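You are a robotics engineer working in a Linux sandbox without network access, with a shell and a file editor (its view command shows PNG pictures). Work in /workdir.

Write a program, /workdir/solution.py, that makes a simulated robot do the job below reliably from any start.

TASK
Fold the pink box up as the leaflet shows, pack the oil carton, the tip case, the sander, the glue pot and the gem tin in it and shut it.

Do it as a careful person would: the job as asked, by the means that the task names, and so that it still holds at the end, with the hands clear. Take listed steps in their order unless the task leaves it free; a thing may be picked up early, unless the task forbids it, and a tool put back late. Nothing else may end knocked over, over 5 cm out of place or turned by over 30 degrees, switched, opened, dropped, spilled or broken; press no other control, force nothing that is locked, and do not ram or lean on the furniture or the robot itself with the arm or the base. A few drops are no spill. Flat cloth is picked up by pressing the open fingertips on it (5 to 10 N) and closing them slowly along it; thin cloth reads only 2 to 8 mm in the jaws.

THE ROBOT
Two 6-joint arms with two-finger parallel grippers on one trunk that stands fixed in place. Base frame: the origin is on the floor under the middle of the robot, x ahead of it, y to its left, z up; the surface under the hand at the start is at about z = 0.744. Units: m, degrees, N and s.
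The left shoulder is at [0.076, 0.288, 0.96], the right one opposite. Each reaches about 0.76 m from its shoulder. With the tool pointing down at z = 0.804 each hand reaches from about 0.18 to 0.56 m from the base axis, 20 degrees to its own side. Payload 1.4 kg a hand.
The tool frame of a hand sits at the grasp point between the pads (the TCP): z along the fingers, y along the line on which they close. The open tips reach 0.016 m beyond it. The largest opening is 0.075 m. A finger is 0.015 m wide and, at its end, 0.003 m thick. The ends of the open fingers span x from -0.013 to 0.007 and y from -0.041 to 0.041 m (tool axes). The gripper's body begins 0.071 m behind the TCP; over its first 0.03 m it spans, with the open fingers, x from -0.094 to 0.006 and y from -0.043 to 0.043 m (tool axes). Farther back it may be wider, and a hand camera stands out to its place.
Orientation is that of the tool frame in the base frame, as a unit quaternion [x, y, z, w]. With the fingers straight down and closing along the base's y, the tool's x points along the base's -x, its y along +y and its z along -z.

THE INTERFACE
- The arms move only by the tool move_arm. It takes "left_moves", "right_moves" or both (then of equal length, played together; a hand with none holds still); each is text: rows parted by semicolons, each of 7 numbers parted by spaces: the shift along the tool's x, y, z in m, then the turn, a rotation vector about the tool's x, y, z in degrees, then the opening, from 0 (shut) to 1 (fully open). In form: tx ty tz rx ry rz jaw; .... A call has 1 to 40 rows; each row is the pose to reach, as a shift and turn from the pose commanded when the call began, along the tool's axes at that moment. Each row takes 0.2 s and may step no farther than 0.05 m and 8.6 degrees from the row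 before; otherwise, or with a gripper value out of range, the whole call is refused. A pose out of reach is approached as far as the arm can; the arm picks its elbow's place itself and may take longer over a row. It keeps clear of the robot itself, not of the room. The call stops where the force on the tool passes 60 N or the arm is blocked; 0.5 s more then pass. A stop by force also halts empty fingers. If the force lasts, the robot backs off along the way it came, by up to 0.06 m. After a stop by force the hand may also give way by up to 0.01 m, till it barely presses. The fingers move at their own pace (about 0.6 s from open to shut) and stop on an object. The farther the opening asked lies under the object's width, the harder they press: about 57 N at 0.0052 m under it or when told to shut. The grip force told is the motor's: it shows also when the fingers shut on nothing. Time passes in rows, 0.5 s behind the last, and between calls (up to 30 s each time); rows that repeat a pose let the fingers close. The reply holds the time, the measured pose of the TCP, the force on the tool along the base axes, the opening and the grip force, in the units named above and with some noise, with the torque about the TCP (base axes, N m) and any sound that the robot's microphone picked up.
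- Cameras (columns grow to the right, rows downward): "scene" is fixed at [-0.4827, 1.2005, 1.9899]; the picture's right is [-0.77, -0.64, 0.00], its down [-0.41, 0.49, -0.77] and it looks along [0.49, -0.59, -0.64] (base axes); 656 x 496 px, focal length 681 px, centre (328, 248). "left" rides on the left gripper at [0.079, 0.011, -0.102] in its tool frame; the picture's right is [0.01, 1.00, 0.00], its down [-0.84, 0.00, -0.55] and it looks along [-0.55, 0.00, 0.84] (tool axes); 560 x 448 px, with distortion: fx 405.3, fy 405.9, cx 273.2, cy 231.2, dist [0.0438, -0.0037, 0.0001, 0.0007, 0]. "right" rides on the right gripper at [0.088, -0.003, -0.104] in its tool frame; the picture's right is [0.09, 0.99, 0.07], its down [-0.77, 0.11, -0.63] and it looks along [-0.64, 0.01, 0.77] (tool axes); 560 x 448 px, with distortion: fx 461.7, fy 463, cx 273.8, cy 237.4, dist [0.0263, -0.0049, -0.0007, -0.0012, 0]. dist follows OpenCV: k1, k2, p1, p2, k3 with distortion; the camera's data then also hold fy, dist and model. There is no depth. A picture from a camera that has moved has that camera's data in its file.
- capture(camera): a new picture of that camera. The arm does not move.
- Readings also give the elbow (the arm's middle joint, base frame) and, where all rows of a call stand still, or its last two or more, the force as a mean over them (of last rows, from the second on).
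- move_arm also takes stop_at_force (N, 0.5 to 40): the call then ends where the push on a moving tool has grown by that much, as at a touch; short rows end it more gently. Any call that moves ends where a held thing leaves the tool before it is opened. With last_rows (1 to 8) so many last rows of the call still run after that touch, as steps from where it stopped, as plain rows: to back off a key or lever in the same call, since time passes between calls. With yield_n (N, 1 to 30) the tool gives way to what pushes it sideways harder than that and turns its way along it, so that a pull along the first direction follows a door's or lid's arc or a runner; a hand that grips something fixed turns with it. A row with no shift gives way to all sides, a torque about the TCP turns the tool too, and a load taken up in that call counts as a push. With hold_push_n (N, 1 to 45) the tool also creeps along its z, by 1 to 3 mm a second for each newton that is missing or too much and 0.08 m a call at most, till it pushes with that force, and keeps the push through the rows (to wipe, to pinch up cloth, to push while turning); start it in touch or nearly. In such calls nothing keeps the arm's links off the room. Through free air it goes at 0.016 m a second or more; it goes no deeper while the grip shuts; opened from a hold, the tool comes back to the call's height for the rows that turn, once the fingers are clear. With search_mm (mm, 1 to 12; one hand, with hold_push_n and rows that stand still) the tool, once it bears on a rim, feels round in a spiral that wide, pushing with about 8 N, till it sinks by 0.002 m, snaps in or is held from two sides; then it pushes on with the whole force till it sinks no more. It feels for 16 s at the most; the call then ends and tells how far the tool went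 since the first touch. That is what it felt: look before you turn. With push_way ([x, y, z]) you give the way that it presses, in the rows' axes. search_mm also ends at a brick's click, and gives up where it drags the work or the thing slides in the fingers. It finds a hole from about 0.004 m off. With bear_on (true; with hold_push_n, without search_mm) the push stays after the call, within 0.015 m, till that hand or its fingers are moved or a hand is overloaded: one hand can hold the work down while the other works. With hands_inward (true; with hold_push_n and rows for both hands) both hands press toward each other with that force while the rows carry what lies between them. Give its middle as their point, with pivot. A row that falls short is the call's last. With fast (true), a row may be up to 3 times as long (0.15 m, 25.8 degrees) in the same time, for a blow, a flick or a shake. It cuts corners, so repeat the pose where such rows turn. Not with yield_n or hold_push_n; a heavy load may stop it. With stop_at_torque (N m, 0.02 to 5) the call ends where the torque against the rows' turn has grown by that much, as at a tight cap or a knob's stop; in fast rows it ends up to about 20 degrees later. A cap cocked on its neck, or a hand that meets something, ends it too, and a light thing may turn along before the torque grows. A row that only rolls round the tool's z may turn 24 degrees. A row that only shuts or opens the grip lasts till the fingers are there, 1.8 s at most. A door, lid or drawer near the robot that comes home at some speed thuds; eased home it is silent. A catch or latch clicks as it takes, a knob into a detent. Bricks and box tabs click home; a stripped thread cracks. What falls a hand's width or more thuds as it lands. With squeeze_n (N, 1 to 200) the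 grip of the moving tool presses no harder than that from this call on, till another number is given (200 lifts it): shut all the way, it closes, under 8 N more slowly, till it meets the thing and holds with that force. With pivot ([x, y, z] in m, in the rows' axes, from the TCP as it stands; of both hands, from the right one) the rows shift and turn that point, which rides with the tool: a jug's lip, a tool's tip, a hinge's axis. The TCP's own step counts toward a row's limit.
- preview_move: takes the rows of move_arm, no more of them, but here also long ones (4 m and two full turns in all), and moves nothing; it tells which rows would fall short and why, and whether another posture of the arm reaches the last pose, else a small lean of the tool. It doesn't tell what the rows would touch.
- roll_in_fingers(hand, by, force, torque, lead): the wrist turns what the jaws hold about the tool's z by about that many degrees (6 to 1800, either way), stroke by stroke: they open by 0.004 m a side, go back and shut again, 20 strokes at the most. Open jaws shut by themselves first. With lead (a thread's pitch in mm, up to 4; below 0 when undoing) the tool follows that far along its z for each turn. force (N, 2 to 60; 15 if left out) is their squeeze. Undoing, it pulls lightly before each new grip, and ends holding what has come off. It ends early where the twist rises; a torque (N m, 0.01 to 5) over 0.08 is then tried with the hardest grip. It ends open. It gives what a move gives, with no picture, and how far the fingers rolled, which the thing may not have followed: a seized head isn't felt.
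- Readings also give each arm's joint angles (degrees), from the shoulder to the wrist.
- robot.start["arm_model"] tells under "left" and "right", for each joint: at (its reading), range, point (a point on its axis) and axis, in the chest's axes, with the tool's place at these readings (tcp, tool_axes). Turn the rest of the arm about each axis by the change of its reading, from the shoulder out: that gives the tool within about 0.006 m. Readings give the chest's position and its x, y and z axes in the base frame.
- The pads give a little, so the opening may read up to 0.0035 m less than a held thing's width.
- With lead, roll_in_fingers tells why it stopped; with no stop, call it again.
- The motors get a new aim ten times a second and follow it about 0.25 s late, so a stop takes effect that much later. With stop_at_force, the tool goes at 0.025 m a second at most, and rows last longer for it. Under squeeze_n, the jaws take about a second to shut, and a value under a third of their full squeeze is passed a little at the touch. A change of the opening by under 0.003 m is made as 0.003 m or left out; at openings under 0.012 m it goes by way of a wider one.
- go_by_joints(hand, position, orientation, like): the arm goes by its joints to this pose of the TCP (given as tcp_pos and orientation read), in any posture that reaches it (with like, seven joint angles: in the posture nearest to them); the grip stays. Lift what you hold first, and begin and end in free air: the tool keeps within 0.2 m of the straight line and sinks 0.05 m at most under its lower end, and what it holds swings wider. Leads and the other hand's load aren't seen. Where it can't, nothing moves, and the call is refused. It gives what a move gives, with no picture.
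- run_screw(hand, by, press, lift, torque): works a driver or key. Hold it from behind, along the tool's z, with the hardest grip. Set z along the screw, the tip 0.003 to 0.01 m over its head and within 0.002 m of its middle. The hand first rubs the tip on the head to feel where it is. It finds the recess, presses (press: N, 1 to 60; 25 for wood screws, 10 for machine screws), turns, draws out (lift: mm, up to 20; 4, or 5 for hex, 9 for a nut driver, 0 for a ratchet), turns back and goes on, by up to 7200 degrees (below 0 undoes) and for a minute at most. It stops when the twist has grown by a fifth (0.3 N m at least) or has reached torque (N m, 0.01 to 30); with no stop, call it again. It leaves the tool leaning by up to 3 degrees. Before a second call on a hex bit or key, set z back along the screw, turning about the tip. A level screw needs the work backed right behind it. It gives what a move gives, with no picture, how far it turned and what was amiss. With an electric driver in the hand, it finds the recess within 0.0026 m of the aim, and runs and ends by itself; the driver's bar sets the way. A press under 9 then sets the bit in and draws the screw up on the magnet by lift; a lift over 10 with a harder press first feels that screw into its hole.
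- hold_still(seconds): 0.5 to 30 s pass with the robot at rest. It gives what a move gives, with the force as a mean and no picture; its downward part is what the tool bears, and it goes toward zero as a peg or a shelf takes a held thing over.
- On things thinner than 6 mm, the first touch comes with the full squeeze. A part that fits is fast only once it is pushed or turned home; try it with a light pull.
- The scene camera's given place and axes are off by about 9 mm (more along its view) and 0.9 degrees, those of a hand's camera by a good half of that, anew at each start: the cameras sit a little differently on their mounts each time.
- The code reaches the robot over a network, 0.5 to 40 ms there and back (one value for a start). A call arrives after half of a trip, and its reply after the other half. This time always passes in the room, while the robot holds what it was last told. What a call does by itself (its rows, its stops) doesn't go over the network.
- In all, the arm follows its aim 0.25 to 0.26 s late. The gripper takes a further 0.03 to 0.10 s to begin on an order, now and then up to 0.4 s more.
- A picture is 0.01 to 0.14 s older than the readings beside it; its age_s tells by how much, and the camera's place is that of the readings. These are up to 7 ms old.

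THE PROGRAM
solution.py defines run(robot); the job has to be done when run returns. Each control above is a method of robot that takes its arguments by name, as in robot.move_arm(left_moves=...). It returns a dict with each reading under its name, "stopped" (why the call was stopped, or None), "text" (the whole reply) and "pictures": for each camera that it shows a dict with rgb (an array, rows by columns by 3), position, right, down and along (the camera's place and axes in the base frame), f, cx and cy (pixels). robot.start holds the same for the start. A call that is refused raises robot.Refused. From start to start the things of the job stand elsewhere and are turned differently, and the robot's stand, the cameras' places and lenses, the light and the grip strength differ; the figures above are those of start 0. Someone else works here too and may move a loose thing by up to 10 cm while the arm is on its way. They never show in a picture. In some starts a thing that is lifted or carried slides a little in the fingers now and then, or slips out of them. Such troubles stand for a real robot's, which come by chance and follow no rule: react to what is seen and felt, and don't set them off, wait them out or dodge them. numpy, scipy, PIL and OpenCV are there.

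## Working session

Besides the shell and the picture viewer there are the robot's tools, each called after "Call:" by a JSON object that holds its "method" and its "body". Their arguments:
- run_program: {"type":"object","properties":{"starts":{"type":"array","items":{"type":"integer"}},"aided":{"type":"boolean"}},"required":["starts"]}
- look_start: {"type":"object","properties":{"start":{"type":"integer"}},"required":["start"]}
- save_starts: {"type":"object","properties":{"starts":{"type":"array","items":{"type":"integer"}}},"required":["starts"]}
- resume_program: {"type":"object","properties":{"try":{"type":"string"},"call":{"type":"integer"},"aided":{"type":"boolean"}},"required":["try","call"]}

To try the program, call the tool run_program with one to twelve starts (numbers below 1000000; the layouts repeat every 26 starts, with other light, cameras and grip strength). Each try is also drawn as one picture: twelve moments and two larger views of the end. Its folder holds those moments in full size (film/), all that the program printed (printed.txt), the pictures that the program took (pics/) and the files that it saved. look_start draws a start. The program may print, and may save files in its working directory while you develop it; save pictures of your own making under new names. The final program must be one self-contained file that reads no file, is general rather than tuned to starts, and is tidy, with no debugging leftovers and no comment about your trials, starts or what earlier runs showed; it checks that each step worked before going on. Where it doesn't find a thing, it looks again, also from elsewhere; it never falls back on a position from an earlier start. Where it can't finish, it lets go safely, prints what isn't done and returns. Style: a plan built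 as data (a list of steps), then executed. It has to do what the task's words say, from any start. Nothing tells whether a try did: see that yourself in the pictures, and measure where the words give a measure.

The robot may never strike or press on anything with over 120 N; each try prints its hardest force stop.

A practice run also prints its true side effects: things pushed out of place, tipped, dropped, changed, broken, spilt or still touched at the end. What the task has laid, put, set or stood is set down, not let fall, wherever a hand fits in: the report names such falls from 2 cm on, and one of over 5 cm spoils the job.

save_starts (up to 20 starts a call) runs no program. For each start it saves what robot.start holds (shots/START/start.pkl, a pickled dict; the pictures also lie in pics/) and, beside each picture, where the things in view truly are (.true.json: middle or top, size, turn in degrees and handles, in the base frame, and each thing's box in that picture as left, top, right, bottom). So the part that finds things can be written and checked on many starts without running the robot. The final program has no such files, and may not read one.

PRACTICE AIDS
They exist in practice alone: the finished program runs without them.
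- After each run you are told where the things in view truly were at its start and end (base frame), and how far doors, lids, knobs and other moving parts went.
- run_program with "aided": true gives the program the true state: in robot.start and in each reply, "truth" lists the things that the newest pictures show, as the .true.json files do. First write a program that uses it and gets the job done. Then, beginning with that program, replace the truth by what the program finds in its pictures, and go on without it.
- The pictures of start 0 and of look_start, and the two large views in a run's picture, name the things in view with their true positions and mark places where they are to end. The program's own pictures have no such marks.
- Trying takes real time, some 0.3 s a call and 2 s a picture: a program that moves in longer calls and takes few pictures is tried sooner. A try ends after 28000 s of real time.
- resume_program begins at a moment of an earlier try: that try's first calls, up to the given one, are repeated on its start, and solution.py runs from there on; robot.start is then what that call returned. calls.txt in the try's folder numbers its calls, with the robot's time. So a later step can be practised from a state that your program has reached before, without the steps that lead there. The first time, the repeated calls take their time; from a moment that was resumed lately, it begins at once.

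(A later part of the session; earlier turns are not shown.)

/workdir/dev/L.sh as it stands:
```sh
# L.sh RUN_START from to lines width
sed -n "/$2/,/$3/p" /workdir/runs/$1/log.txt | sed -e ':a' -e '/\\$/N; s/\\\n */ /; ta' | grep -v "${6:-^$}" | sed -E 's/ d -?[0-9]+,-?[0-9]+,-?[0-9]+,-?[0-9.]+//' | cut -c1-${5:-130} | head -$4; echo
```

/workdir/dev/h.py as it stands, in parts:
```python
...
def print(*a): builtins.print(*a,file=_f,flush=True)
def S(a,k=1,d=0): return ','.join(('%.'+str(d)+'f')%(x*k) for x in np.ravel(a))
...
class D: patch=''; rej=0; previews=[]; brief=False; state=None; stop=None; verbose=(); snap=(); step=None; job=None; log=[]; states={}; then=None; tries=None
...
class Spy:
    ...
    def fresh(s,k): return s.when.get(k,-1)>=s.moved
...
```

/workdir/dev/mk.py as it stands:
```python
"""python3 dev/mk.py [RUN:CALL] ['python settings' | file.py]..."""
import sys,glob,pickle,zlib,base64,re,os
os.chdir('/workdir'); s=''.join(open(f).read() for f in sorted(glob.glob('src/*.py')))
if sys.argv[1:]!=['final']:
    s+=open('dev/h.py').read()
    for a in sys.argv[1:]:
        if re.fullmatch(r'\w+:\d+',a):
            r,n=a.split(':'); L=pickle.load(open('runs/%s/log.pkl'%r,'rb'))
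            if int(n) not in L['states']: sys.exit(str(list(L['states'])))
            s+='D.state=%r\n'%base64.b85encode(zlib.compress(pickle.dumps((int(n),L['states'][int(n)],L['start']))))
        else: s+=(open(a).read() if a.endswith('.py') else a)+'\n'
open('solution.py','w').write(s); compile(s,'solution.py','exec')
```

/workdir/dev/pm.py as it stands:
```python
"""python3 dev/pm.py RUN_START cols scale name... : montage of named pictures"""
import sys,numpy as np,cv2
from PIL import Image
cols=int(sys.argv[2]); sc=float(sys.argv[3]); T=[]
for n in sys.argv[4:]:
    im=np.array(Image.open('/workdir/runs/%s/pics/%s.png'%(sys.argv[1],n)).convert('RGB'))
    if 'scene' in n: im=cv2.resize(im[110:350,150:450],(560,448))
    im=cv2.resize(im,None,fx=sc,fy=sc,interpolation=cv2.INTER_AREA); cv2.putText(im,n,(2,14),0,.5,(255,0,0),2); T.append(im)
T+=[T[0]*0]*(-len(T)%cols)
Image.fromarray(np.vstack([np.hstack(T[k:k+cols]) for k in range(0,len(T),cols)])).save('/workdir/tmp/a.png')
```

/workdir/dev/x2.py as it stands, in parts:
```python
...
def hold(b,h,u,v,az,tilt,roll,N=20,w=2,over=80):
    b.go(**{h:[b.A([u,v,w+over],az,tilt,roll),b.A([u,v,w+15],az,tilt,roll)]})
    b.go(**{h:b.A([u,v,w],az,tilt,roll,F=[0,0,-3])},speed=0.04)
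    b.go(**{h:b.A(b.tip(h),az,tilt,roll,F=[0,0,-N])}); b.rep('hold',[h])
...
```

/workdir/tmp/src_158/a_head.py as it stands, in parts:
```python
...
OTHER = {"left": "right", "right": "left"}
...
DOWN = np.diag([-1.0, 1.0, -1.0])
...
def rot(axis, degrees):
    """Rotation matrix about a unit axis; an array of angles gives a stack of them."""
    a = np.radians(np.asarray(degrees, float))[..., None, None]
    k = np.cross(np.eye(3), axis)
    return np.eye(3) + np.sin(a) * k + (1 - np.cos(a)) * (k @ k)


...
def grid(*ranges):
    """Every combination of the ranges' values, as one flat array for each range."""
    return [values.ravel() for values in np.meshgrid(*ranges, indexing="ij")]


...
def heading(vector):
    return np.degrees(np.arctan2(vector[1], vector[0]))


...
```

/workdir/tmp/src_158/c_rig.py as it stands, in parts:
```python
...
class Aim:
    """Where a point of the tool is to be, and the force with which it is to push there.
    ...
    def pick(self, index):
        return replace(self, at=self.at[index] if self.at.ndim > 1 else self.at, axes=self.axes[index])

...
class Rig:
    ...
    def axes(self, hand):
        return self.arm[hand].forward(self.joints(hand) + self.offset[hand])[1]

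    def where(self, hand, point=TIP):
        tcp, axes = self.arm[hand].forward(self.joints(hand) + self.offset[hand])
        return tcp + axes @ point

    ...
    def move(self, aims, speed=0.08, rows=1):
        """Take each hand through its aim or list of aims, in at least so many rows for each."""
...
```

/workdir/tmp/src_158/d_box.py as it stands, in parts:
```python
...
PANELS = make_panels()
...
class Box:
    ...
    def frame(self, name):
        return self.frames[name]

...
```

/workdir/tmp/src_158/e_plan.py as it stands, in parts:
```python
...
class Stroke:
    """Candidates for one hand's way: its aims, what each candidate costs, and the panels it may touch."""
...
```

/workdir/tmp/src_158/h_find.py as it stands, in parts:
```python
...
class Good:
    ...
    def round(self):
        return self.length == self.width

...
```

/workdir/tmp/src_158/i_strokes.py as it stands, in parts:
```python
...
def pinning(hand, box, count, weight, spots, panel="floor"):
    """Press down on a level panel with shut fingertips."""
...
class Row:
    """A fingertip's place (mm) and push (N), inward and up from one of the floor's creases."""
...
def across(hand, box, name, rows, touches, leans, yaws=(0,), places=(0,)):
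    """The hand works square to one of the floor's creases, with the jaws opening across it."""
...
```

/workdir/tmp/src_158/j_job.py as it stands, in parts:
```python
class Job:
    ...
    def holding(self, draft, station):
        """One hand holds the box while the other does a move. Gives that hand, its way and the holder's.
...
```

Call:
{"method": "run_program", "body": {"starts": [210,212], "aided": true}}

```text
start 210: the program ran to its end; ended at 1476 s after 1148 calls; force stops 0; side effects: none; picture: runs/160_start210/film.png
truly, at the start (base frame, m): pink box middle [0.451, 0.2, 0.741], turned -82.0 degrees; oil carton middle [0.339, -0.073, 0.757], turned -93.0 degrees; pink box inside top [0.452, 0.2, 0.742], turned -82.0 degrees; tip case middle [0.419, -0.074, 0.756], turned -98.0 degrees; sander middle [0.466, -0.109, 0.757], turned 50.0 degrees; glue pot middle [0.517, -0.117, 0.757], turned -18.0 degrees; gem tin middle [0.552, -0.156, 0.757], turned -85.0 degrees; kit goods board middle [0.461, -0.094, 0.744], turned 76.0 degrees; pink box inner wall middle [0.297, 0.179, 0.741], turned to -0.0 degrees (shut 90.0, open 0.0); pink box right front ear middle [0.365, 0.067, 0.741], turned to -0.0 degrees (shut 90.0, open 0.0); pink box wall top middle [0.324, 0.183, 0.741], turned to -0.0 degrees (shut 90.0, open 0.0); pink box front wall middle [0.351, 0.187, 0.741], turned to -0.0 degrees (shut 90.0, open 0.0); pink box right side middle [0.467, 0.08, 0.741], turned to 0.0 degrees (shut 90.0, open 0.0); pink box left front ear middle [0.333, 0.306, 0.741], turned to -0.0 degrees (shut 90.0, open 0.0); pink box left side middle [0.435, 0.32, 0.741], turned to 0.0 degrees (shut 90.0, open 0.0); pink box right back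 ear middle [0.566, 0.094, 0.741], turned to 0.0 degrees (shut 90.0, open 0.0)
truly, at the end (base frame, m): pink box middle [0.457, 0.202, 0.741], turned -84.0 degrees; oil carton middle [0.339, -0.073, 0.757], turned -93.0 degrees; pink box inside top [0.459, 0.202, 0.742], turned -84.0 degrees; tip case middle [0.419, -0.074, 0.756], turned -98.0 degrees; sander middle [0.466, -0.109, 0.757], turned 50.0 degrees; glue pot middle [0.517, -0.117, 0.757], turned -18.0 degrees; gem tin middle [0.552, -0.156, 0.757], turned -85.0 degrees; pink box left front ear middle [0.343, 0.311, 0.741], turned to -0.0 degrees (shut 90.0, open 0.0); pink box right front ear middle [0.368, 0.072, 0.741], turned to 0.0 degrees (shut 90.0, open 0.0); pink box front wall middle [0.357, 0.192, 0.741], turned to 0.0 degrees (shut 90.0, open 0.0); pink box wall top middle [0.33, 0.189, 0.741], turned to -0.0 degrees (shut 90.0, open 0.0); pink box left side middle [0.445, 0.322, 0.741], turned to 0.0 degrees (shut 90.0, open 0.0); pink box inner wall middle [0.303, 0.186, 0.741], turned to -0.0 degrees (shut 90.0, open 0.0); pink box right side middle [0.47, 0.082, 0.741], turned to 0.0 degrees (shut 90.0, open 0.0); pink box left back ear middle [0.544, 0.332, 0.741], turned to 0.0 degrees (shut 90.0, open 0.0); pink box right back ear middle [0.569, 0.093, 0.741], turned to 0.0 degrees (shut 90.0, open 0.0)
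truly, parts that move: pink box inner wall turns from 90 (shut) to 0 (open) degrees: -0 at the start, -0 to -0 on the way, -0 at the end; pink box right front ear turns from 90 (shut) to 0 (open) degrees: -0 at the start, -0 to -0 on the way, 0 at the end; pink box wall top turns from 90 (shut) to 0 (open) degrees: -0 at the start, -0 to -0 on the way, -0 at the end; pink box front wall turns from 90 (shut) to 0 (open) degrees: -0 at the start, -0 to -0 on the way, 0 at the end; pink box right side turns from 90 (shut) to 0 (open) degrees: 0 at the start, 0 to 0.2 on the way, 0 at the end; pink box left front ear turns from 90 (shut) to 0 (open) degrees: -0 at the start, -0 to -0 on the way, -0 at the end; pink box left side turns from 90 (shut) to 0 (open) degrees: 0 at the start, 0 to 0.1 on the way, 0 at the end; pink box right back ear turns from 90 (shut) to 0 (open) degrees: 0 at the start, 0 to 0 on the way, 0 at the end

start 212: the program ran to its end; ended at 493 s after 398 calls; force stops 0; side effects: none; picture: runs/160_start212/film.png
truly, at the start (base frame, m): pink box middle [0.387, 0.178, 0.734], turned -101.0 degrees; oil carton middle [0.349, -0.235, 0.75], turned -8.0 degrees; pink box inside top [0.388, 0.178, 0.736], turned -101.0 degrees; tip case middle [0.342, -0.169, 0.75], turned -158.0 degrees; sander middle [0.351, -0.109, 0.751], turned -19.0 degrees; glue pot middle [0.385, -0.033, 0.75], turned 23.0 degrees; gem tin middle [0.33, -0.059, 0.751], turned -121.0 degrees; pink box right side middle [0.364, 0.06, 0.734], turned to 0.0 degrees (shut 90.0, open 0.0); pink box right front ear middle [0.263, 0.079, 0.734], turned to -0.0 degrees (shut 90.0, open 0.0); pink box front wall middle [0.288, 0.197, 0.734],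 turned to -0.0 degrees (shut 90.0, open 0.0); pink box wall top middle [0.261, 0.203, 0.734], turned to -0.0 degrees (shut 90.0, open 0.0); pink box right back ear middle [0.462, 0.041, 0.734], turned to 0.0 degrees (shut 90.0, open 0.0); pink box inner wall middle [0.234, 0.208, 0.734], turned to 0.0 degrees (shut 90.0, open 0.0); pink box back wall middle [0.486, 0.159, 0.734], turned to -0.0 degrees (shut 90.0, open 0.0); kit goods board middle [0.358, -0.118, 0.737], turned 176.0 degrees; pink box left side middle [0.41, 0.296, 0.734], turned to 0.0 degrees (shut 90.0, open 0.0)
truly, at the end (base frame, m): pink box middle [0.468, 0.136, 0.734], turned -100.0 degrees; oil carton middle [0.349, -0.235, 0.75], turned -8.0 degrees; pink box inside top [0.469, 0.135, 0.736], turned -100.0 degrees; tip case middle [0.342, -0.169, 0.75], turned -158.0 degrees; sander middle [0.351, -0.109, 0.751], turned -19.0 degrees; glue pot middle [0.385, -0.033, 0.75], turned 23.0 degrees; gem tin middle [0.33, -0.059, 0.751], turned -121.0 degrees; pink box right side middle [0.449, 0.036, 0.758], turned to 79.4 degrees (shut 90.0, open 0.0); pink box left front ear middle [0.409, 0.218, 0.762], turned to 91.0 degrees (shut 90.0, open 0.0); pink box right back ear middle [0.525, 0.049, 0.763], turned to 92.3 degrees (shut 90.0, open 0.0); pink box left side middle [0.485, 0.234, 0.758], turned to 82.7 degrees (shut 90.0, open 0.0); pink box right front ear middle [0.384, 0.077, 0.763], turned to 92.2 degrees (shut 90.0, open 0.0); pink box left back ear middle [0.552, 0.194, 0.761], turned to 92.0 degrees (shut 90.0, open 0.0); pink box front wall middle [0.368, 0.154, 0.734], turned to 0.1 degrees (shut 90.0, open 0.0); pink box wall top middle [0.341, 0.159, 0.734], turned to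 -0.0 degrees (shut 90.0, open 0.0); pink box back wall middle [0.567, 0.117, 0.734], turned to -0.0 degrees (shut 90.0, open 0.0)
truly, parts that move: pink box right side turns from 90 (shut) to 0 (open) degrees: 0 at the start, 0 to 140.8 on the way, 79.4 at the end; pink box right front ear turns from 90 (shut) to 0 (open) degrees: -0 at the start, -13 to 172 on the way, 92.2 at the end; pink box front wall turns from 90 (shut) to 0 (open) degrees: -0 at the start, -0 to 0.2 on the way, 0.1 at the end; pink box wall top turns from 90 (shut) to 0 (open) degrees: -0 at the start, -0 to -0 on the way, -0 at the end; pink box right back ear turns from 90 (shut) to 0 (open) degrees: 0 at the start, -13 to 172 on the way, 92.3 at the end; pink box inner wall turns from 90 (shut) to 0 (open) degrees: 0 at the start, 0 to 0 on the way, -0 at the end; pink box back wall turns from 90 (shut) to 0 (open) degrees: -0 at the start, -0.1 to 0.2 on the way, -0 at the end; pink box left side turns from 90 (shut) to 0 (open) degrees: 0 at the start, 0 to 145.6 on the way, 82.7 at the end
```

```bash
cd /workdir && bash dev/L.sh 160_start210 '== left side' '== right front' 40 130; bash dev/L.sh 160_start212 '== left back ear' '== end' 40 130
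```

```text
== left side and right side #49 t28 cpu10
 > catch_draft #53
  .stand right -,0.3 rej0 2s
  glance v28 0.85 (442,203,8) 
    at -1,2,3  glance v31 0.84 (442,202,8) 
    at -3,3,1  glance v34 0.84 (442,202,8) 
    at -2,30,7  at -3,3,1  glance v37 0.85 (442,202,8) 
    at -4,4,2  glance v40 0.83 (442,203,8) 
    at -3,3,3  glance v43 0.85 (442,202,8) 
  look v46 0.77 (443,202,8) 
left side and right side: the right side does not rise
  glance v49 0.78 (442,203,8) 
  look v52 0.84 (442,203,8) 
 > catch_draft #119
  .stand right -,0.5 rej0 2s
  glance v55 0.82 (442,203,8) 
    at -2,3,2  glance v58 0.82 (442,202,8) 
    at -3,3,1  glance v61 0.82 (442,202,8) 
    at -3,3,2  glance v64 0.83 (442,202,8) 
    at -3,3,2  glance v67 0.84 (442,202,8) 
    at -4,3,2  glance v70 0.82 (442,201,8) 
    at -2,4,2  glance v73 0.83 (442,202,8) 
  look v76 0.80 (442,202,8) 
left side and right side: the right side does not rise
  glance v79 0.80 (442,203,8) 
  look v82 0.83 (442,203,8) 
 > catch_draft #188
  .stand right -,0.5 rej0 2s
  glance v85 0.84 (441,203,8) 
    at -3,2,2  glance v88 0.82 (442,202,8) 
    at -3,3,2  glance v91 0.84 (442,202,8) 
    at -2,3,2  glance v94 0.84 (442,202,8) 
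    at -3,3,2  glance v97 0.84 (442,203,8) 
    at -2,2,2  glance v100 0.84 (442,202,8) 
    at -1,3,3  glance v103 0.83 (443,202,8) 
  look v106 0.79 (443,202,8) 
left side and right side: the right side does not rise
  glance v109 0.79 (443,202,8) 
  look v112 0.84 (443,203,8) 
 > catch_draft #257

== left back ear #362 t440 cpu63
 > roll_tab #362
  .stand left 0.1,- rej0 1s
  glance v109 0.70 (459,136,-11) RS=83/79
  look v112 0.80 (458,139,-10) RS=80/79 LBE=39/38
 > fold_ear #380
  .stand left 0.2,- rej0 1s
  glance v115 0.63 (461,136,-11) LBE=32/38
    gap 4.9 4,3,0
  look v118 0.79 (458,139,-10) LBE=92/92
== end #398 t492 cpu66
```

```bash
cd /workdir && cat > dev/e70.py <<'E'
D.stop='left side and right side'
def _then(job):
    name='right side'; rig=job.rig; sp=rig.robot
    with job.holding(partial(catch_draft, name), (0.37, 0.07, 0)) as (hand, way, hold):
        F=rot(Z,job.box.turn+heading(-PANELS[name].way)); lean=np.degrees(np.arcsin((F.T@way[0].axes[:,2])[1])); print('lean',lean)
        for tilt,w,w2 in [(8,0,0),(8,1,0),(8,2,0),(8,3,3),(14,0,0),(14,1,0),(14,2,0),(22,0,0),(22,1,0),(8,0,4)]:
          out=[]
          for rep in range(2):
            rows=[Row((-58, 50), tilt, 45), Row((-58, 13), tilt, 45), Row((-58, 0), tilt, 45, (0, -3.5)),
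                Row((-50, 0), tilt, 45, (1+w, -0.7-w)), Row((-46, 0), tilt, 45, (2.5+w, -0.7-w)),
                Row((-46, 0), tilt, 45, (5+w, -2-w)), Row((-46, 0), tilt, 45, (16, -4-w2)),
                *(Row((-46, rise), tilt, 45, (16, 0)) for rise in (11, 15)),Row((-46,0),tilt,45,(10,-3)),Row((-50,0),tilt,45),Row((-58, 20), tilt, 45)]
            st=across(hand,job.box,name,rows,(),(round(lean),-round(lean),99))
            k=np.argmin(np.abs(st.aims[0].axes-way[0].axes).sum((1,2))); aims=[a.pick(k) for a in st.aims]
            H=[replace(hold[3],force=-26*Z-0.5*(1-Z)*a.force) for a in aims]
            rig.move({hand: aims[:3]}, 0.06)
            lev=(rig.where(hand) - aims[2].at) * Z
            aims = [replace(aim, at=aim.at + lev) for aim in aims]
            rig.move({hand: aims[3:6], OTHER[hand]: H[3:6]}, rows=3); e1=(rig.where(hand)-aims[5].at)@F
            rig.move({hand: aims[6:9], OTHER[hand]: H[6:9]}, rows=3); e2=(rig.where(hand)-aims[8].at)@F
            out.append('lev%.1f e%s e%s RS%s'%(lev[2]*1000,S(e1[::2],1000,1),S(e2[::2],1000),'%.0f'%sp.T[name]['now'] if sp.fresh(name) else '?'))
            rig.move({hand: aims[9:], OTHER[hand]: H[9:]}, rows=3)
          print('T',tilt,w,w2,' | '.join(out))
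D.then=_then
E
python3 dev/mk.py dev/e70.py
```

```text
(no output)
```

Call:
{"method": "run_program", "body": {"starts": [210,216,218], "aided": true}}

```text
start 210: the program ran to its end; ended at 230 s after 137 calls; force stops 0; side effects: none; picture: runs/161_start210/film.png
truly, at the start (base frame, m): pink box middle [0.451, 0.2, 0.741], turned -82.0 degrees; oil carton middle [0.339, -0.073, 0.757], turned -93.0 degrees; pink box inside top [0.452, 0.2, 0.742], turned -82.0 degrees; tip case middle [0.419, -0.074, 0.756], turned -98.0 degrees; sander middle [0.466, -0.109, 0.757], turned 50.0 degrees; glue pot middle [0.517, -0.117, 0.757], turned -18.0 degrees; gem tin middle [0.552, -0.156, 0.757], turned -85.0 degrees; kit goods board middle [0.461, -0.094, 0.744], turned 76.0 degrees; pink box inner wall middle [0.297, 0.179, 0.741], turned to -0.0 degrees (shut 90.0, open 0.0); pink box right front ear middle [0.365, 0.067, 0.741], turned to -0.0 degrees (shut 90.0, open 0.0); pink box wall top middle [0.324, 0.183, 0.741], turned to -0.0 degrees (shut 90.0, open 0.0); pink box front wall middle [0.351, 0.187, 0.741], turned to -0.0 degrees (shut 90.0, open 0.0); pink box right side middle [0.467, 0.08, 0.741], turned to 0.0 degrees (shut 90.0, open 0.0); pink box left front ear middle [0.333, 0.306, 0.741], turned to -0.0 degrees (shut 90.0, open 0.0); pink box left side middle [0.435, 0.32, 0.741], turned to 0.0 degrees (shut 90.0, open 0.0); pink box right back ear middle [0.566, 0.094, 0.741], turned to 0.0 degrees (shut 90.0, open 0.0)
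truly, at the end (base frame, m): pink box middle [0.451, 0.202, 0.741], turned -82.0 degrees; oil carton middle [0.339, -0.073, 0.757], turned -93.0 degrees; pink box inside top [0.453, 0.202, 0.742], turned -82.0 degrees; tip case middle [0.419, -0.074, 0.756], turned -98.0 degrees; sander middle [0.466, -0.109, 0.757], turned 50.0 degrees; pink box right side middle [0.467, 0.082, 0.741], turned to 0.1 degrees (shut 90.0, open 0.0); pink box right front ear middle [0.365, 0.069, 0.741], turned to 0.0 degrees (shut 90.0, open 0.0); pink box left side middle [0.435, 0.322, 0.741], turned to 0.0 degrees (shut 90.0, open 0.0); pink box right back ear middle [0.566, 0.096, 0.741], turned to 0.0 degrees (shut 90.0, open 0.0); pink box left back ear middle [0.534, 0.335, 0.741], turned to 0.0 degrees (shut 90.0, open 0.0); pink box left front ear middle [0.333, 0.308, 0.741], turned to -0.0 degrees (shut 90.0, open 0.0); pink box back wall middle [0.551, 0.215, 0.741], turned to 0.0 degrees (shut 90.0, open 0.0); pink box front wall middle [0.351, 0.189, 0.741], turned to 0.0 degrees (shut 90.0, open 0.0); kit goods board middle [0.461, -0.094, 0.744], turned 76.0 degrees; pink box wall top middle [0.324, 0.185, 0.741], turned to -0.0 degrees (shut 90.0, open 0.0); pink box inner wall middle [0.297, 0.182, 0.741], turned to -0.0 degrees (shut 90.0, open 0.0)
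truly, parts that move: pink box inner wall turns from 90 (shut) to 0 (open) degrees: -0 at the start, -0 to -0 on the way, -0 at the end; pink box right front ear turns from 90 (shut) to 0 (open) degrees: -0 at the start, -0 to -0 on the way, 0 at the end; pink box wall top turns from 90 (shut) to 0 (open) degrees: -0 at the start, -0 to -0 on the way, -0 at the end; pink box front wall turns from 90 (shut) to 0 (open) degrees: -0 at the start, -0 to -0 on the way, 0 at the end; pink box right side turns from 90 (shut) to 0 (open) degrees: 0 at the start, 0 to 10.4 on the way, 0.1 at the end; pink box left front ear turns from 90 (shut) to 0 (open) degrees: -0 at the start, -0 to -0 on the way, -0 at the end; pink box left side turns from 90 (shut) to 0 (open) degrees: 0 at the start, 0 to 0 on the way, 0 at the end; pink box right back ear turns from 90 (shut) to 0 (open) degrees: 0 at the start, 0 to 0 on the way, 0 at the end

start 216: the program ran to its end; ended at 247 s after 158 calls; force stops 0; side effects: the hand isn't clear of kit oil; picture: runs/161_start216/film.png
truly, at the start (base frame, m): pink box middle [0.391, 0.229, 0.749], turned -79.0 degrees; oil carton middle [0.375, 0.027, 0.765], turned -145.0 degrees; pink box inside top [0.392, 0.229, 0.75], turned -79.0 degrees; tip case middle [0.417, -0.021, 0.764], turned -160.0 degrees; sander middle [0.464, -0.09, 0.765], turned -126.0 degrees; glue pot middle [0.533, -0.086, 0.764], turned 135.0 degrees; gem tin middle [0.513, -0.15, 0.765], turned 76.0 degrees; pink box front wall middle [0.292, 0.21, 0.749], turned to -0.0 degrees (shut 90.0, open 0.0); pink box wall top middle [0.265, 0.205, 0.749], turned to -0.0 degrees (shut 90.0, open 0.0); pink box inner wall middle [0.238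, 0.2, 0.749], turned to -0.0 degrees (shut 90.0, open 0.0); pink box right front ear middle [0.312, 0.092, 0.749], turned to -0.0 degrees (shut 90.0, open 0.0); pink box right side middle [0.413, 0.11, 0.749], turned to 0.0 degrees (shut 90.0, open 0.0); pink box left front ear middle [0.268, 0.328, 0.749], turned to -0.0 degrees (shut 90.0, open 0.0); pink box left side middle [0.368, 0.347, 0.749], turned to 0.0 degrees (shut 90.0, open 0.0); pink box back wall middle [0.49, 0.247, 0.749], turned to -0.0 degrees (shut 90.0, open 0.0); pink box right back ear middle [0.511, 0.129, 0.749], turned to 0.0 degrees (shut 90.0, open 0.0)
truly, at the end (base frame, m): pink box middle [0.389, 0.229, 0.749], turned -80.0 degrees; oil carton middle [0.374, 0.031, 0.765], turned -145.0 degrees; pink box inside top [0.391, 0.229, 0.751], turned -80.0 degrees; tip case middle [0.415, -0.018, 0.764], turned -160.0 degrees; sander middle [0.462, -0.086, 0.765], turned -126.0 degrees; glue pot middle [0.531, -0.083, 0.764], turned 135.0 degrees; gem tin middle [0.512, -0.147, 0.765], turned 77.0 degrees; pink box right side middle [0.411, 0.11, 0.749], turned to -0.0 degrees (shut 90.0, open 0.0); pink box left side middle [0.367, 0.347, 0.749], turned to 0.0 degrees (shut 90.0, open 0.0); pink box right front ear middle [0.31, 0.092, 0.749], turned to 0.0 degrees (shut 90.0, open 0.0); pink box right back ear middle [0.509, 0.128, 0.749], turned to 0.1 degrees (shut 90.0, open 0.0); pink box left back ear middle [0.466, 0.365, 0.749], turned to 0.0 degrees (shut 90.0, open 0.0); pink box back wall middle [0.488, 0.247, 0.749], turned to 0.0 degrees (shut 90.0, open 0.0); pink box front wall middle [0.29, 0.211, 0.749], turned to -0.0 degrees (shut 90.0, open 0.0); pink box wall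 top middle [0.263, 0.206, 0.749], turned to -0.0 degrees (shut 90.0, open 0.0); kit goods board middle [0.463, -0.064, 0.752], turned 44.0 degrees
truly, parts that move: pink box front wall turns from 90 (shut) to 0 (open) degrees: -0 at the start, -0 to -0 on the way, -0 at the end; pink box wall top turns from 90 (shut) to 0 (open) degrees: -0 at the start, -0 to -0 on the way, -0 at the end; pink box inner wall turns from 90 (shut) to 0 (open) degrees: -0 at the start, -0 to -0 on the way, -0 at the end; pink box right front ear turns from 90 (shut) to 0 (open) degrees: -0 at the start, -0 to -0 on the way, 0 at the end; pink box right side turns from 90 (shut) to 0 (open) degrees: 0 at the start, 0 to 0.1 on the way, -0 at the end; pink box left front ear turns from 90 (shut) to 0 (open) degrees: -0 at the start, -0 to -0 on the way, 0 at the end; pink box left side turns from 90 (shut) to 0 (open) degrees: 0 at the start, 0 to 0 on the way, 0 at the end; pink box back wall turns from 90 (shut) to 0 (open) degrees: -0 at the start, -0 to -0 on the way, 0 at the end

start 218: the program ran to its end; ended at 233 s after 137 calls; force stops 0; side effects: none; picture: runs/161_start218/film.png
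truly, at the start (base frame, m): pink box middle [0.38, 0.153, 0.738], turned -79.0 degrees; oil carton middle [0.572, -0.078, 0.754], turned 77.0 degrees; pink box inside top [0.381, 0.153, 0.739], turned -79.0 degrees; tip case middle [0.512, -0.09, 0.753], turned 87.0 degrees; sander middle [0.446, -0.109, 0.754], turned -120.0 degrees; glue pot middle [0.375, -0.122, 0.754], turned -83.0 degrees; gem tin middle [0.345, -0.063, 0.755], turned 113.0 degrees; pink box front wall middle [0.281, 0.133, 0.738], turned to -0.0 degrees (shut 90.0, open 0.0); pink box wall top middle [0.254, 0.128, 0.738], turned to -0.0 degrees (shut 90.0, open 0.0); pink box inner wall middle [0.228, 0.122, 0.738], turned to -0.0 degrees (shut 90.0, open 0.0); pink box right front ear middle [0.303, 0.014, 0.738], turned to -0.0 degrees (shut 90.0, open 0.0); pink box right side middle [0.403, 0.034, 0.738], turned to 0.0 degrees (shut 90.0, open 0.0); pink box left front ear middle [0.256, 0.251, 0.738], turned to -0.0 degrees (shut 90.0, open 0.0); pink box left side middle [0.356, 0.271, 0.738], turned to 0.0 degrees (shut 90.0, open 0.0); pink box back wall middle [0.479, 0.172, 0.738], turned to -0.0 degrees (shut 90.0, open 0.0); pink box right back ear middle [0.502, 0.054, 0.738], turned to 0.0 degrees (shut 90.0, open 0.0)
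truly, at the end (base frame, m): pink box middle [0.378, 0.155, 0.738], turned -79.0 degrees; oil carton middle [0.572, -0.078, 0.754], turned 77.0 degrees; pink box inside top [0.379, 0.155, 0.739], turned -79.0 degrees; tip case middle [0.512, -0.09, 0.753], turned 87.0 degrees; gem tin middle [0.345, -0.063, 0.755], turned 113.0 degrees; pink box right side middle [0.4, 0.036, 0.738], turned to 0.0 degrees (shut 90.0, open 0.0); pink box right front ear middle [0.3, 0.017, 0.738], turned to 0.1 degrees (shut 90.0, open 0.0); pink box left side middle [0.355, 0.273, 0.738], turned to 0.0 degrees (shut 90.0, open 0.0); pink box right back ear middle [0.499, 0.055, 0.738], turned to 0.1 degrees (shut 90.0, open 0.0); kit goods board middle [0.459, -0.092, 0.741], turned -88.0 degrees; pink box left back ear middle [0.454, 0.292, 0.738], turned to 0.0 degrees (shut 90.0, open 0.0); pink box back wall middle [0.477, 0.174, 0.738], turned to -0.0 degrees (shut 90.0, open 0.0); pink box left front ear middle [0.255, 0.254, 0.738], turned to 0.0 degrees (shut 90.0, open 0.0); pink box front wall middle [0.279, 0.136, 0.738], turned to 0.0 degrees (shut 90.0, open 0.0); pink box wall top middle [0.252, 0.131, 0.738], turned to -0.0 degrees (shut 90.0, open 0.0); pink box inner wall middle [0.225, 0.126, 0.738], turned to -0.0 degrees (shut 90.0, open 0.0)
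truly, parts that move: pink box front wall turns from 90 (shut) to 0 (open) degrees: -0 at the start, -0 to -0 on the way, 0 at the end; pink box wall top turns from 90 (shut) to 0 (open) degrees: -0 at the start, -0 to -0 on the way, -0 at the end; pink box inner wall turns from 90 (shut) to 0 (open) degrees: -0 at the start, -0 to -0 on the way, -0 at the end; pink box right front ear turns from 90 (shut) to 0 (open) degrees: -0 at the start, -0 to 0.1 on the way, 0.1 at the end; pink box right side turns from 90 (shut) to 0 (open) degrees: 0 at the start, 0 to 12.6 on the way, 0 at the end; pink box left front ear turns from 90 (shut) to 0 (open) degrees: -0 at the start, -0 to -0 on the way, 0 at the end; pink box left side turns from 90 (shut) to 0 (open) degrees: 0 at the start, 0 to 0 on the way, 0 at the end; pink box back wall turns from 90 (shut) to 0 (open) degrees: -0 at the start, -0 to -0 on the way, -0 at the end
```

```bash
cd /workdir && for s in 210 216 218; do grep -E "^T|^lean|Error" runs/161_start$s/log.txt; done
```

```text
lean -20.000000000000007
T 8 0 0 lev0.6 e2.3,1.7 e8,-3 RS8 | lev0.5 e2.5,2.1 e8,-4 RS7
T 8 1 0 lev0.4 e3.1,1.7 e9,-2 RS9 | lev1.0 e3.1,1.6 e8,-5 RS6
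T 8 2 0 lev1.1 e3.7,1.0 e9,-5 RS7 | lev1.4 e3.6,0.9 e9,-4 RS8
T 8 3 3 lev0.9 e4.4,1.2 e9,-5 RS6 | lev0.8 e4.4,1.5 e9,-3 RS9
T 14 0 0 lev1.4 e2.7,1.8 e9,-4 RS8 | lev0.2 e2.9,2.3 e9,-1 RS10
T 14 1 0 lev0.3 e3.4,2.0 e9,-3 RS8 | lev0.4 e3.6,2.0 e9,-4 RS6
T 14 2 0 lev0.7 e4.1,1.6 e9,-1 RS10 | lev0.6 e3.8,1.7 e10,-2 RS9
T 22 0 0 lev0.2 e2.6,2.0 e8,-1 RS10 | lev1.2 e2.5,1.0 e8,-1 RS10
T 22 1 0 lev0.6 e3.2,1.5 e9,-2 RS8 | lev0.5 e3.3,1.7 e9,-1 RS10
T 8 0 4 lev0.5 e4.4,2.8 e10,-2 RS8 | lev0.4 e4.4,1.8 e10,-3 RS8
lean -9.999999999999998
T 8 0 0 lev7.9 e30.0,2.0 e111,49 RS-0 | lev7.0 e30.0,0.1 e112,49 RS-0
T 8 1 0 lev7.0 e34.4,-0.9 e112,51 RS-0 | lev6.8 e34.5,0.3 e112,49 RS-0
T 8 2 0 lev7.2 e35.5,-1.0 e112,51 RS-0 | lev7.1 e36.6,-1.2 e111,46 RS0
T 8 3 3 lev7.3 e34.6,-1.6 e111,46 RS0 | lev8.1 e38.9,-1.4 e112,48 RS-0
T 14 0 0 lev7.1 e28.0,2.3 e105,51 RS0 | lev6.6 e26.3,-0.5 e105,51 RS-0
T 14 1 0 lev6.9 e31.4,-0.7 e105,50 RS-0 | lev6.7 e32.7,-0.7 e105,51 RS-0
T 14 2 0 lev6.8 e32.7,-1.1 e105,51 RS-0 | lev7.0 e36.5,-0.9 e105,49 RS-0
T 22 0 0 lev6.7 e23.4,3.2 e96,52 RS0 | lev6.4 e25.4,3.0 e96,52 RS0
T 22 1 0 lev6.6 e3.4,-3.7 e96,53 RS-0 | lev7.1 e27.9,0.1 e95,52 RS-0
T 8 0 4 lev7.1 e28.3,-0.9 e111,45 RS-0 | lev7.2 e30.0,-0.5 e113,50 RS0
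lean 1.24483246337656e-15
T 8 0 0 lev-3.8 e2.6,1.3 e7,-5 RS9 | lev-3.5 e2.7,1.0 e9,-3 RS11
T 8 1 0 lev-4.0 e3.9,1.0 e9,-3 RS9 | lev-4.1 e3.8,1.6 e9,-3 RS10
T 8 2 0 lev-3.5 e-2.5,0.5 e9,-3 RS10 | lev-4.2 e5.1,1.7 e9,-4 RS9
T 8 3 3 lev-4.1 e1.8,1.2 e9,-5 RS7 | lev-3.9 e3.8,1.4 e9,-5 RS8
T 14 0 0 lev-4.1 e3.9,1.4 e9,-3 RS10 | lev-4.3 e4.4,2.1 e10,-2 RS10
T 14 1 0 lev-3.9 e4.8,2.0 e10,-3 RS10 | lev-3.9 e5.2,1.6 e10,-3 RS10
T 14 2 0 lev-3.7 e6.1,2.1 e11,-1 RS13 | lev-3.8 e6.3,1.5 e11,-3 RS10
T 22 0 0 lev-3.7 e5.4,1.5 e10,-2 RS10 | lev-3.2 e5.7,1.1 e11,-3 RS10
T 22 1 0 lev-3.7 e6.1,1.4 e11,-3 RS9 | lev-3.8 e6.1,1.5 e11,-2 RS11
T 8 0 4 lev-4.0 e6.4,1.0 e11,-5 RS8 | lev-4.3 e6.5,2.1 e11,-5 RS7
```

```bash
cd /workdir; cat > dev/e70.py <<'E'
D.stop='left side and right side'
def _then(job):
    name='right side'; rig=job.rig; sp=rig.robot
    with job.holding(partial(catch_draft, name), (0.37, 0.07, 0)) as (hand, way, hold):
        F=rot(Z,job.box.turn+heading(-PANELS[name].way)); lean=np.degrees(np.arcsin((F.T@way[0].axes[:,2])[1])); print('lean',lean)
        for tilt,ln,w,P in VAR:
            rows=[Row((-58, 50), tilt, 45), Row((-58, 13), tilt, 45), Row((-58, 0), tilt, 45, (0, -3.5)),
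                Row((-50, 0), tilt, 45, (1+w, -0.7-w)), Row((-46, 0), tilt, 45, (2.5+w, -0.7-w)),
                Row((-46, 0), tilt, 45, (5+w, -2-w)), Row((-46, 0), tilt, 45, (P, -4)),
                *(Row((-46, rise), tilt, 45, (P, 0)) for rise in np.arange(13,34,1.5)),Row((-46,0),tilt,45,(10,-3)),Row((-50,10),tilt,45),Row((-58, 20), tilt, 45)]
            st=across(hand,job.box,name,rows,(),(ln,99))
            k=np.argmin(np.abs(st.aims[0].axes-way[0].axes).sum((1,2))); aims=[a.pick(k) for a in st.aims]
            H=[replace(hold[3],force=-26*Z-0.5*(1-Z)*a.force) for a in aims]
            try:
                rig.move({hand: aims[:3],OTHER[hand]: H[:3]}, 0.06)
                lev=(rig.where(hand) - aims[2].at) * Z
                aims = [replace(aim, at=aim.at + lev) for aim in aims]
                rig.move({hand: aims[3:7], OTHER[hand]: H[3:7]}, rows=3); out=[]
                for i in range(7,len(aims)-3):
                    rig.move({hand: aims[i], OTHER[hand]: H[i]}, rows=3 if i==7 else 1); e=(rig.where(hand)-aims[i].at)@F
                    a=sp.T[name]['now']; out.append('%.0f'%a)
                    if e[0]>.04 or a>19: break
                print('T',tilt,ln,w,P,' '.join(out),'e',S(e,1000))
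                rig.move({hand: aims[-3+(e[0]>.04):], OTHER[hand]: H[-3:]}, rows=3)
            except Failed as x: print('T',tilt,ln,w,P,x); rig.move({hand:aims[-1]})
D.then=_then
VAR=[(8,-20,0,16),(8,0,0,16),(8,-10,0,16),(8,10,0,16),(8,-20,2,16),(8,0,2,16),(22,-20,0,16),(22,0,0,16),(5,0,1,16),(35,0,1,16),(8,-20,0,19),(8,0,0,19),(8,-20,0,22),(8,0,0,22)]
E
python3 dev/mk.py 161_start210:49 dev/e70.py
```

```text
(no output)
```

Call:
{"method": "resume_program", "body": {"try": "161_start210", "call": 49, "aided": true}}

```text
start 210: the program ran to its end; ended at 98 s after 53 calls; force stops 0; side effects: the hand isn't clear of starter box; picture: runs/162_start210/film.png
truly, at the start (base frame, m): pink box middle [0.451, 0.2, 0.741], turned -82.0 degrees; oil carton middle [0.339, -0.073, 0.757], turned -93.0 degrees; pink box inside top [0.452, 0.2, 0.742], turned -82.0 degrees; tip case middle [0.419, -0.074, 0.756], turned -98.0 degrees; sander middle [0.466, -0.109, 0.757], turned 50.0 degrees; glue pot middle [0.517, -0.117, 0.757], turned -18.0 degrees; gem tin middle [0.552, -0.156, 0.757], turned -85.0 degrees; kit goods board middle [0.461, -0.094, 0.744], turned 76.0 degrees; pink box inner wall middle [0.297, 0.179, 0.741], turned to -0.0 degrees (shut 90.0, open 0.0); pink box right front ear middle [0.365, 0.067, 0.741], turned to -0.0 degrees (shut 90.0, open 0.0); pink box wall top middle [0.324, 0.183, 0.741], turned to -0.0 degrees (shut 90.0, open 0.0); pink box front wall middle [0.351, 0.187, 0.741], turned to -0.0 degrees (shut 90.0, open 0.0); pink box right side middle [0.467, 0.08, 0.741], turned to 0.0 degrees (shut 90.0, open 0.0); pink box left front ear middle [0.333, 0.306, 0.741], turned to -0.0 degrees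 (shut 90.0, open 0.0); pink box left side middle [0.435, 0.32, 0.741], turned to 0.0 degrees (shut 90.0, open 0.0); pink box right back ear middle [0.566, 0.094, 0.741], turned to 0.0 degrees (shut 90.0, open 0.0)
truly, at the end (base frame, m): pink box middle [0.451, 0.2, 0.741], turned -83.0 degrees; oil carton middle [0.339, -0.073, 0.757], turned -93.0 degrees; pink box inside top [0.452, 0.2, 0.742], turned -83.0 degrees; tip case middle [0.419, -0.074, 0.756], turned -98.0 degrees; sander middle [0.466, -0.109, 0.757], turned 50.0 degrees; pink box left side middle [0.435, 0.32, 0.741], turned to 0.0 degrees (shut 90.0, open 0.0); pink box right side middle [0.466, 0.081, 0.741], turned to 0.4 degrees (shut 90.0, open 0.0); pink box left front ear middle [0.333, 0.306, 0.741], turned to -0.0 degrees (shut 90.0, open 0.0); pink box front wall middle [0.351, 0.187, 0.741], turned to 0.0 degrees (shut 90.0, open 0.0); pink box right back ear middle [0.566, 0.094, 0.741], turned to 0.0 degrees (shut 90.0, open 0.0); pink box right front ear middle [0.365, 0.067, 0.741], turned to 0.0 degrees (shut 90.0, open 0.0); pink box left back ear middle [0.534, 0.333, 0.741], turned to 0.0 degrees (shut 90.0, open 0.0); pink box back wall middle [0.551, 0.213, 0.741], turned to 0.0 degrees (shut 90.0, open 0.0); pink box wall top middle [0.324, 0.184, 0.741], turned to -0.0 degrees (shut 90.0, open 0.0); pink box inner wall middle [0.297, 0.18, 0.741], turned to -0.0 degrees (shut 90.0, open 0.0); kit goods board middle [0.461, -0.094, 0.744], turned 76.0 degrees
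truly, parts that move: pink box inner wall turns from 90 (shut) to 0 (open) degrees: -0 at the start, -0 to -0 on the way, -0 at the end; pink box right front ear turns from 90 (shut) to 0 (open) degrees: -0 at the start, -0 to -0 on the way, 0 at the end; pink box wall top turns from 90 (shut) to 0 (open) degrees: -0 at the start, -0 to -0 on the way, -0 at the end; pink box front wall turns from 90 (shut) to 0 (open) degrees: -0 at the start, -0 to -0 on the way, 0 at the end; pink box right side turns from 90 (shut) to 0 (open) degrees: 0 at the start, 0 to 14.9 on the way, 0.4 at the end; pink box left front ear turns from 90 (shut) to 0 (open) degrees: -0 at the start, -0 to -0 on the way, -0 at the end; pink box left side turns from 90 (shut) to 0 (open) degrees: 0 at the start, 0 to 0 on the way, 0 at the end; pink box right back ear turns from 90 (shut) to 0 (open) degrees: 0 at the start, 0 to 0 on the way, 0 at the end
```

```bash
cd /workdir && grep -E "^T|^lean|Error|!!" runs/162_*/log.txt | cut -c1-160
```

```text
lean -19.999999999999996
T 8 -20 0 16 8 10 10 12 12 0 e 94,15,23
T 8 0 0 16 5 7 9 10 10 12 15 0 e 78,50,21
T 8 -10 0 16 2 3 3 8 8 8 9 10 10 11 11 -0 e 96,23,9
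T 8 10 0 16 6 0 e 42,75,7
  !! 97 stopped in row 10 (right hand): the arm was blocked; the commanded pose is now the measured one
T 8 -20 2 16 stopped in row 10 (right hand): the arm was blocked; the commanded pose is now the measured one
  !! 100 right hand out of reach, approached as far as the arm can: row 1 (row 1: joint 3 at its end (1 is at the shoul
```

```bash
cd /workdir
grep -n "FINGER\b\|FINGER =" -A3 src/b_*.py | head -20; cat > dev/e71.py <<'E'
D.stop='left side and right side'
def xdraft(name,tilt,y0,y1,roll,rise,P,box,hand):
    rows=[((-58,50),(0,0),0,y0),((-58,13),(0,0),0,y0),((-58,0),(0,-3.5),0,y0),((-50,0),(1.5,-1.2),0,y0),((-46,0),(3,-1.2),0,y0),((-46,0),(5,-2),0,y0),((-46,0),(P,-3),0,y0),
          ((-46,rise),(P,0),0,y0),((-46,rise),(P,0),roll,y0),((-46,rise),(P,0),roll,y1),((-46,2),(P,-1),roll,y1),((-50,4),(0,0),roll,y1),((-68,34),(0,0),roll/2,y1)]
    way,flip=grid((1,-1),(90,-90)); frame=rot(Z, box.turn + heading(-PANELS[name].way)); aims=[]
    for place,push,r,yaw in rows:
        plane=frame@rot(Z,-way*yaw)@rot(Y,-tilt)@rot(X,way*(r-3)); axes=plane@rot(Z,flip)@DOWN
        at=box.place('floor',PANELS[name].crease)+frame[:,::2]@place/1000
        aims.append(Aim(at+plane[...,0]*.0225-plane[...,1]*way[:,None]*.007-axes[...,0]*.002,axes,.6,frame[:,::2]@push))
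    stroke=Stroke(hand,aims,0.*way,(name,'floor'))
    hold = pinning(OTHER[hand], box, len(stroke.aims), 26, np.outer((-60, -40, -20, 10), PANELS[name].way))
    hold.aims = [replace(pin, force=pin.force - 0.5 * (1 - Z) * aim.force) for pin, aim in zip(hold.aims, stroke.aims)]
    return [box] * len(stroke.aims), [stroke, hold]
def _then(job):
    name='right side'; rig=job.rig; sp=rig.robot
    for v in VAR:
        with job.holding(partial(xdraft, name,*v), (0.37, 0.07, 0)) as (hand, aims, H):
          F=rot(Z,job.box.turn+heading(-PANELS[name].way)); way=aims
          for rep in range(2):
            aims=way; rig.move({hand: aims[:3]}, 0.06); lev=(rig.where(hand) - aims[2].at) * Z
            aims = [replace(aim, at=aim.at + lev) for aim in aims]; out=[]
            for part in (slice(3,6),slice(6,8),slice(8,9),slice(9,10),slice(10,11)):
                rig.move({hand: aims[part], OTHER[hand]: H[part]}, rows=3); e=(rig.where(hand)-aims[part][-1].at)@F
                out.append('%s:%s'%(S(e[::2],1000),'%.0f'%sp.T[name]['now'] if sp.fresh(name) else '?'))
                if e[0]>.02: break
            print('T',v,hand[0],'lev%.0f'%(lev[2]*1000),*out)
            rig.move({hand: aims[-2+(e[0]>.02):], OTHER[hand]: H[-2:]}, rows=3)
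D.then=_then
VAR=[(20,10,0,25,14,14),(20,10,10,25,14,14),(20,15,0,25,14,14),(20,15,5,20,14,14),(12,12,-3,25,14,14),(20,12,0,25,12,11),(20,0,0,25,14,14)]
E
python3 dev/mk.py 161_start210:49 dev/e71.py
```

```text
10:    FINGER = np.array([(2, 13, 3), (-7, 13, 3), (2, 0, 4), (-16, 0, 4), (0, -14, 6), (-26, -14, 6),
11-                       (-2, -29, 8), (-20, -29, 8), (-38, -29, 8), (-5, -44, 11), (-30, -44, 11),
12-                       (-58, -46, 11), (-82, -56, 11)]) / 1000
13-    GRIPPER = np.array([(x, y, -66, 18) for x in (-8, -42, -76) for y in (-28, 28)]
--
18:    RADII = np.r_[FINGER[:, 2], FINGER[:, 2], GRIPPER[:, 3], np.array(LINKS)[:, 3] / 1000]
19:    FINGERS = 2 * len(FINGER)
20-    GROUPS = np.split(np.arange(len(RADII)), [13, 26, 32, 35, 38, 41])  # balls that make one convex part
21-
22-    def __init__(self, start, hand):
--
107:        x, z, radius = self.FINGER.T
108-        hand = np.vstack([np.c_[x, side * (jaw * OPENING / 2 + radius - 0.001), z] for side in (1, -1)]
109-                         + [self.GRIPPER[:, :3]]) @ self.tool.T + self.tcp
110-        parts = [(5, hand)] + [(k, self.points[3] + np.array([[ahead, 0, above]]) / 1000)
```

Call:
{"method": "resume_program", "body": {"try": "161_start210", "call": 49, "aided": true}}

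```text
start 210: the program ran to its end; ended at 44 s after 16 calls; force stops 0; side effects: none; picture: runs/163_start210/film.png
truly, at the start (base frame, m): pink box middle [0.451, 0.2, 0.741], turned -82.0 degrees; oil carton middle [0.339, -0.073, 0.757], turned -93.0 degrees; pink box inside top [0.452, 0.2, 0.742], turned -82.0 degrees; tip case middle [0.419, -0.074, 0.756], turned -98.0 degrees; sander middle [0.466, -0.109, 0.757], turned 50.0 degrees; glue pot middle [0.517, -0.117, 0.757], turned -18.0 degrees; gem tin middle [0.552, -0.156, 0.757], turned -85.0 degrees; kit goods board middle [0.461, -0.094, 0.744], turned 76.0 degrees; pink box inner wall middle [0.297, 0.179, 0.741], turned to -0.0 degrees (shut 90.0, open 0.0); pink box right front ear middle [0.365, 0.067, 0.741], turned to -0.0 degrees (shut 90.0, open 0.0); pink box wall top middle [0.324, 0.183, 0.741], turned to -0.0 degrees (shut 90.0, open 0.0); pink box front wall middle [0.351, 0.187, 0.741], turned to -0.0 degrees (shut 90.0, open 0.0); pink box right side middle [0.467, 0.08, 0.741], turned to 0.0 degrees (shut 90.0, open 0.0); pink box left front ear middle [0.333, 0.306, 0.741], turned to -0.0 degrees (shut 90.0, open 0.0); pink box left side middle [0.435, 0.32, 0.741], turned to 0.0 degrees (shut 90.0, open 0.0); pink box right back ear middle [0.566, 0.094, 0.741], turned to 0.0 degrees (shut 90.0, open 0.0)
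truly, at the end (base frame, m): pink box middle [0.432, 0.195, 0.741], turned -83.0 degrees; oil carton middle [0.339, -0.073, 0.757], turned -93.0 degrees; pink box inside top [0.434, 0.195, 0.742], turned -83.0 degrees; tip case middle [0.419, -0.074, 0.756], turned -98.0 degrees; sander middle [0.466, -0.109, 0.757], turned 50.0 degrees; glue pot middle [0.517, -0.117, 0.757], turned -18.0 degrees; gem tin middle [0.552, -0.156, 0.757], turned -85.0 degrees; pink box right front ear middle [0.345, 0.062, 0.741], turned to 0.0 degrees (shut 90.0, open 0.0); pink box left front ear middle [0.315, 0.301, 0.741], turned to 0.0 degrees (shut 90.0, open 0.0); pink box left side middle [0.417, 0.314, 0.741], turned to 0.0 degrees (shut 90.0, open 0.0); pink box front wall middle [0.332, 0.182, 0.741], turned to 0.0 degrees (shut 90.0, open 0.0); pink box right side middle [0.447, 0.075, 0.741], turned to 0.0 degrees (shut 90.0, open 0.0); pink box wall top middle [0.305, 0.179, 0.741], turned to -0.0 degrees (shut 90.0, open 0.0); pink box inner wall middle [0.278, 0.175, 0.741], turned to -0.0 degrees (shut 90.0, open 0.0); pink box left back ear middle [0.517, 0.327, 0.741], turned to 0.0 degrees (shut 90.0, open 0.0); pink box back wall middle [0.532, 0.207, 0.741], turned to -0.0 degrees (shut 90.0, open 0.0)
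truly, parts that move: pink box inner wall turns from 90 (shut) to 0 (open) degrees: -0 at the start, -0 to -0 on the way, -0 at the end; pink box right front ear turns from 90 (shut) to 0 (open) degrees: -0 at the start, -0 to -0 on the way, 0 at the end; pink box wall top turns from 90 (shut) to 0 (open) degrees: -0 at the start, -0 to -0 on the way, -0 at the end; pink box front wall turns from 90 (shut) to 0 (open) degrees: -0 at the start, -0 to -0 on the way, 0 at the end; pink box right side turns from 90 (shut) to 0 (open) degrees: 0 at the start, 0 to 0 on the way, 0 at the end; pink box left front ear turns from 90 (shut) to 0 (open) degrees: -0 at the start, -0 to -0 on the way, 0 at the end; pink box left side turns from 90 (shut) to 0 (open) degrees: 0 at the start, 0 to 0 on the way, 0 at the end; pink box right back ear turns from 90 (shut) to 0 (open) degrees: 0 at the start, 0 to 0.1 on the way, 0.1 at the end
```

```bash
cd /workdir && grep -E "^T|^lean|Error|!!|stand|shift" runs/163_*/log.txt | cut -c1-160
```

```text
  shift to 360,180 8
  .stand - -,-,-,0.1,0.1,1.1,0.0,-,-,-,- rej0 2s
    hand, way, hold = self.engage(self.stand(draft, station))
```

```bash
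cd /workdir && python3 - <<'E'
s=open('dev/e71.py').read()
s=s.replace("    way,flip=grid","    line=np.clip(0.385-box.origin[0],-0.055,0.055)*X\n    way,flip=grid").replace("PANELS[name].crease)+frame","PANELS[name].crease+line)+frame").replace("10), PANELS[name].way))","10), PANELS[name].way)+1000*line)").replace("way*(r-3)","way*r")
s=s[:s.index('VAR=')]+"VAR=[(20,10,0,22,14,13),(20,10,10,22,14,13),(20,15,0,22,14,13),(20,15,5,18,14,13),(12,12,-3,22,14,13),(20,12,0,22,12,11),(20,0,0,22,14,13)]\n"
open('dev/e71.py','w').write(s)
E
python3 dev/mk.py 161_start210:49 dev/e71.py
```

```text
(no output)
```

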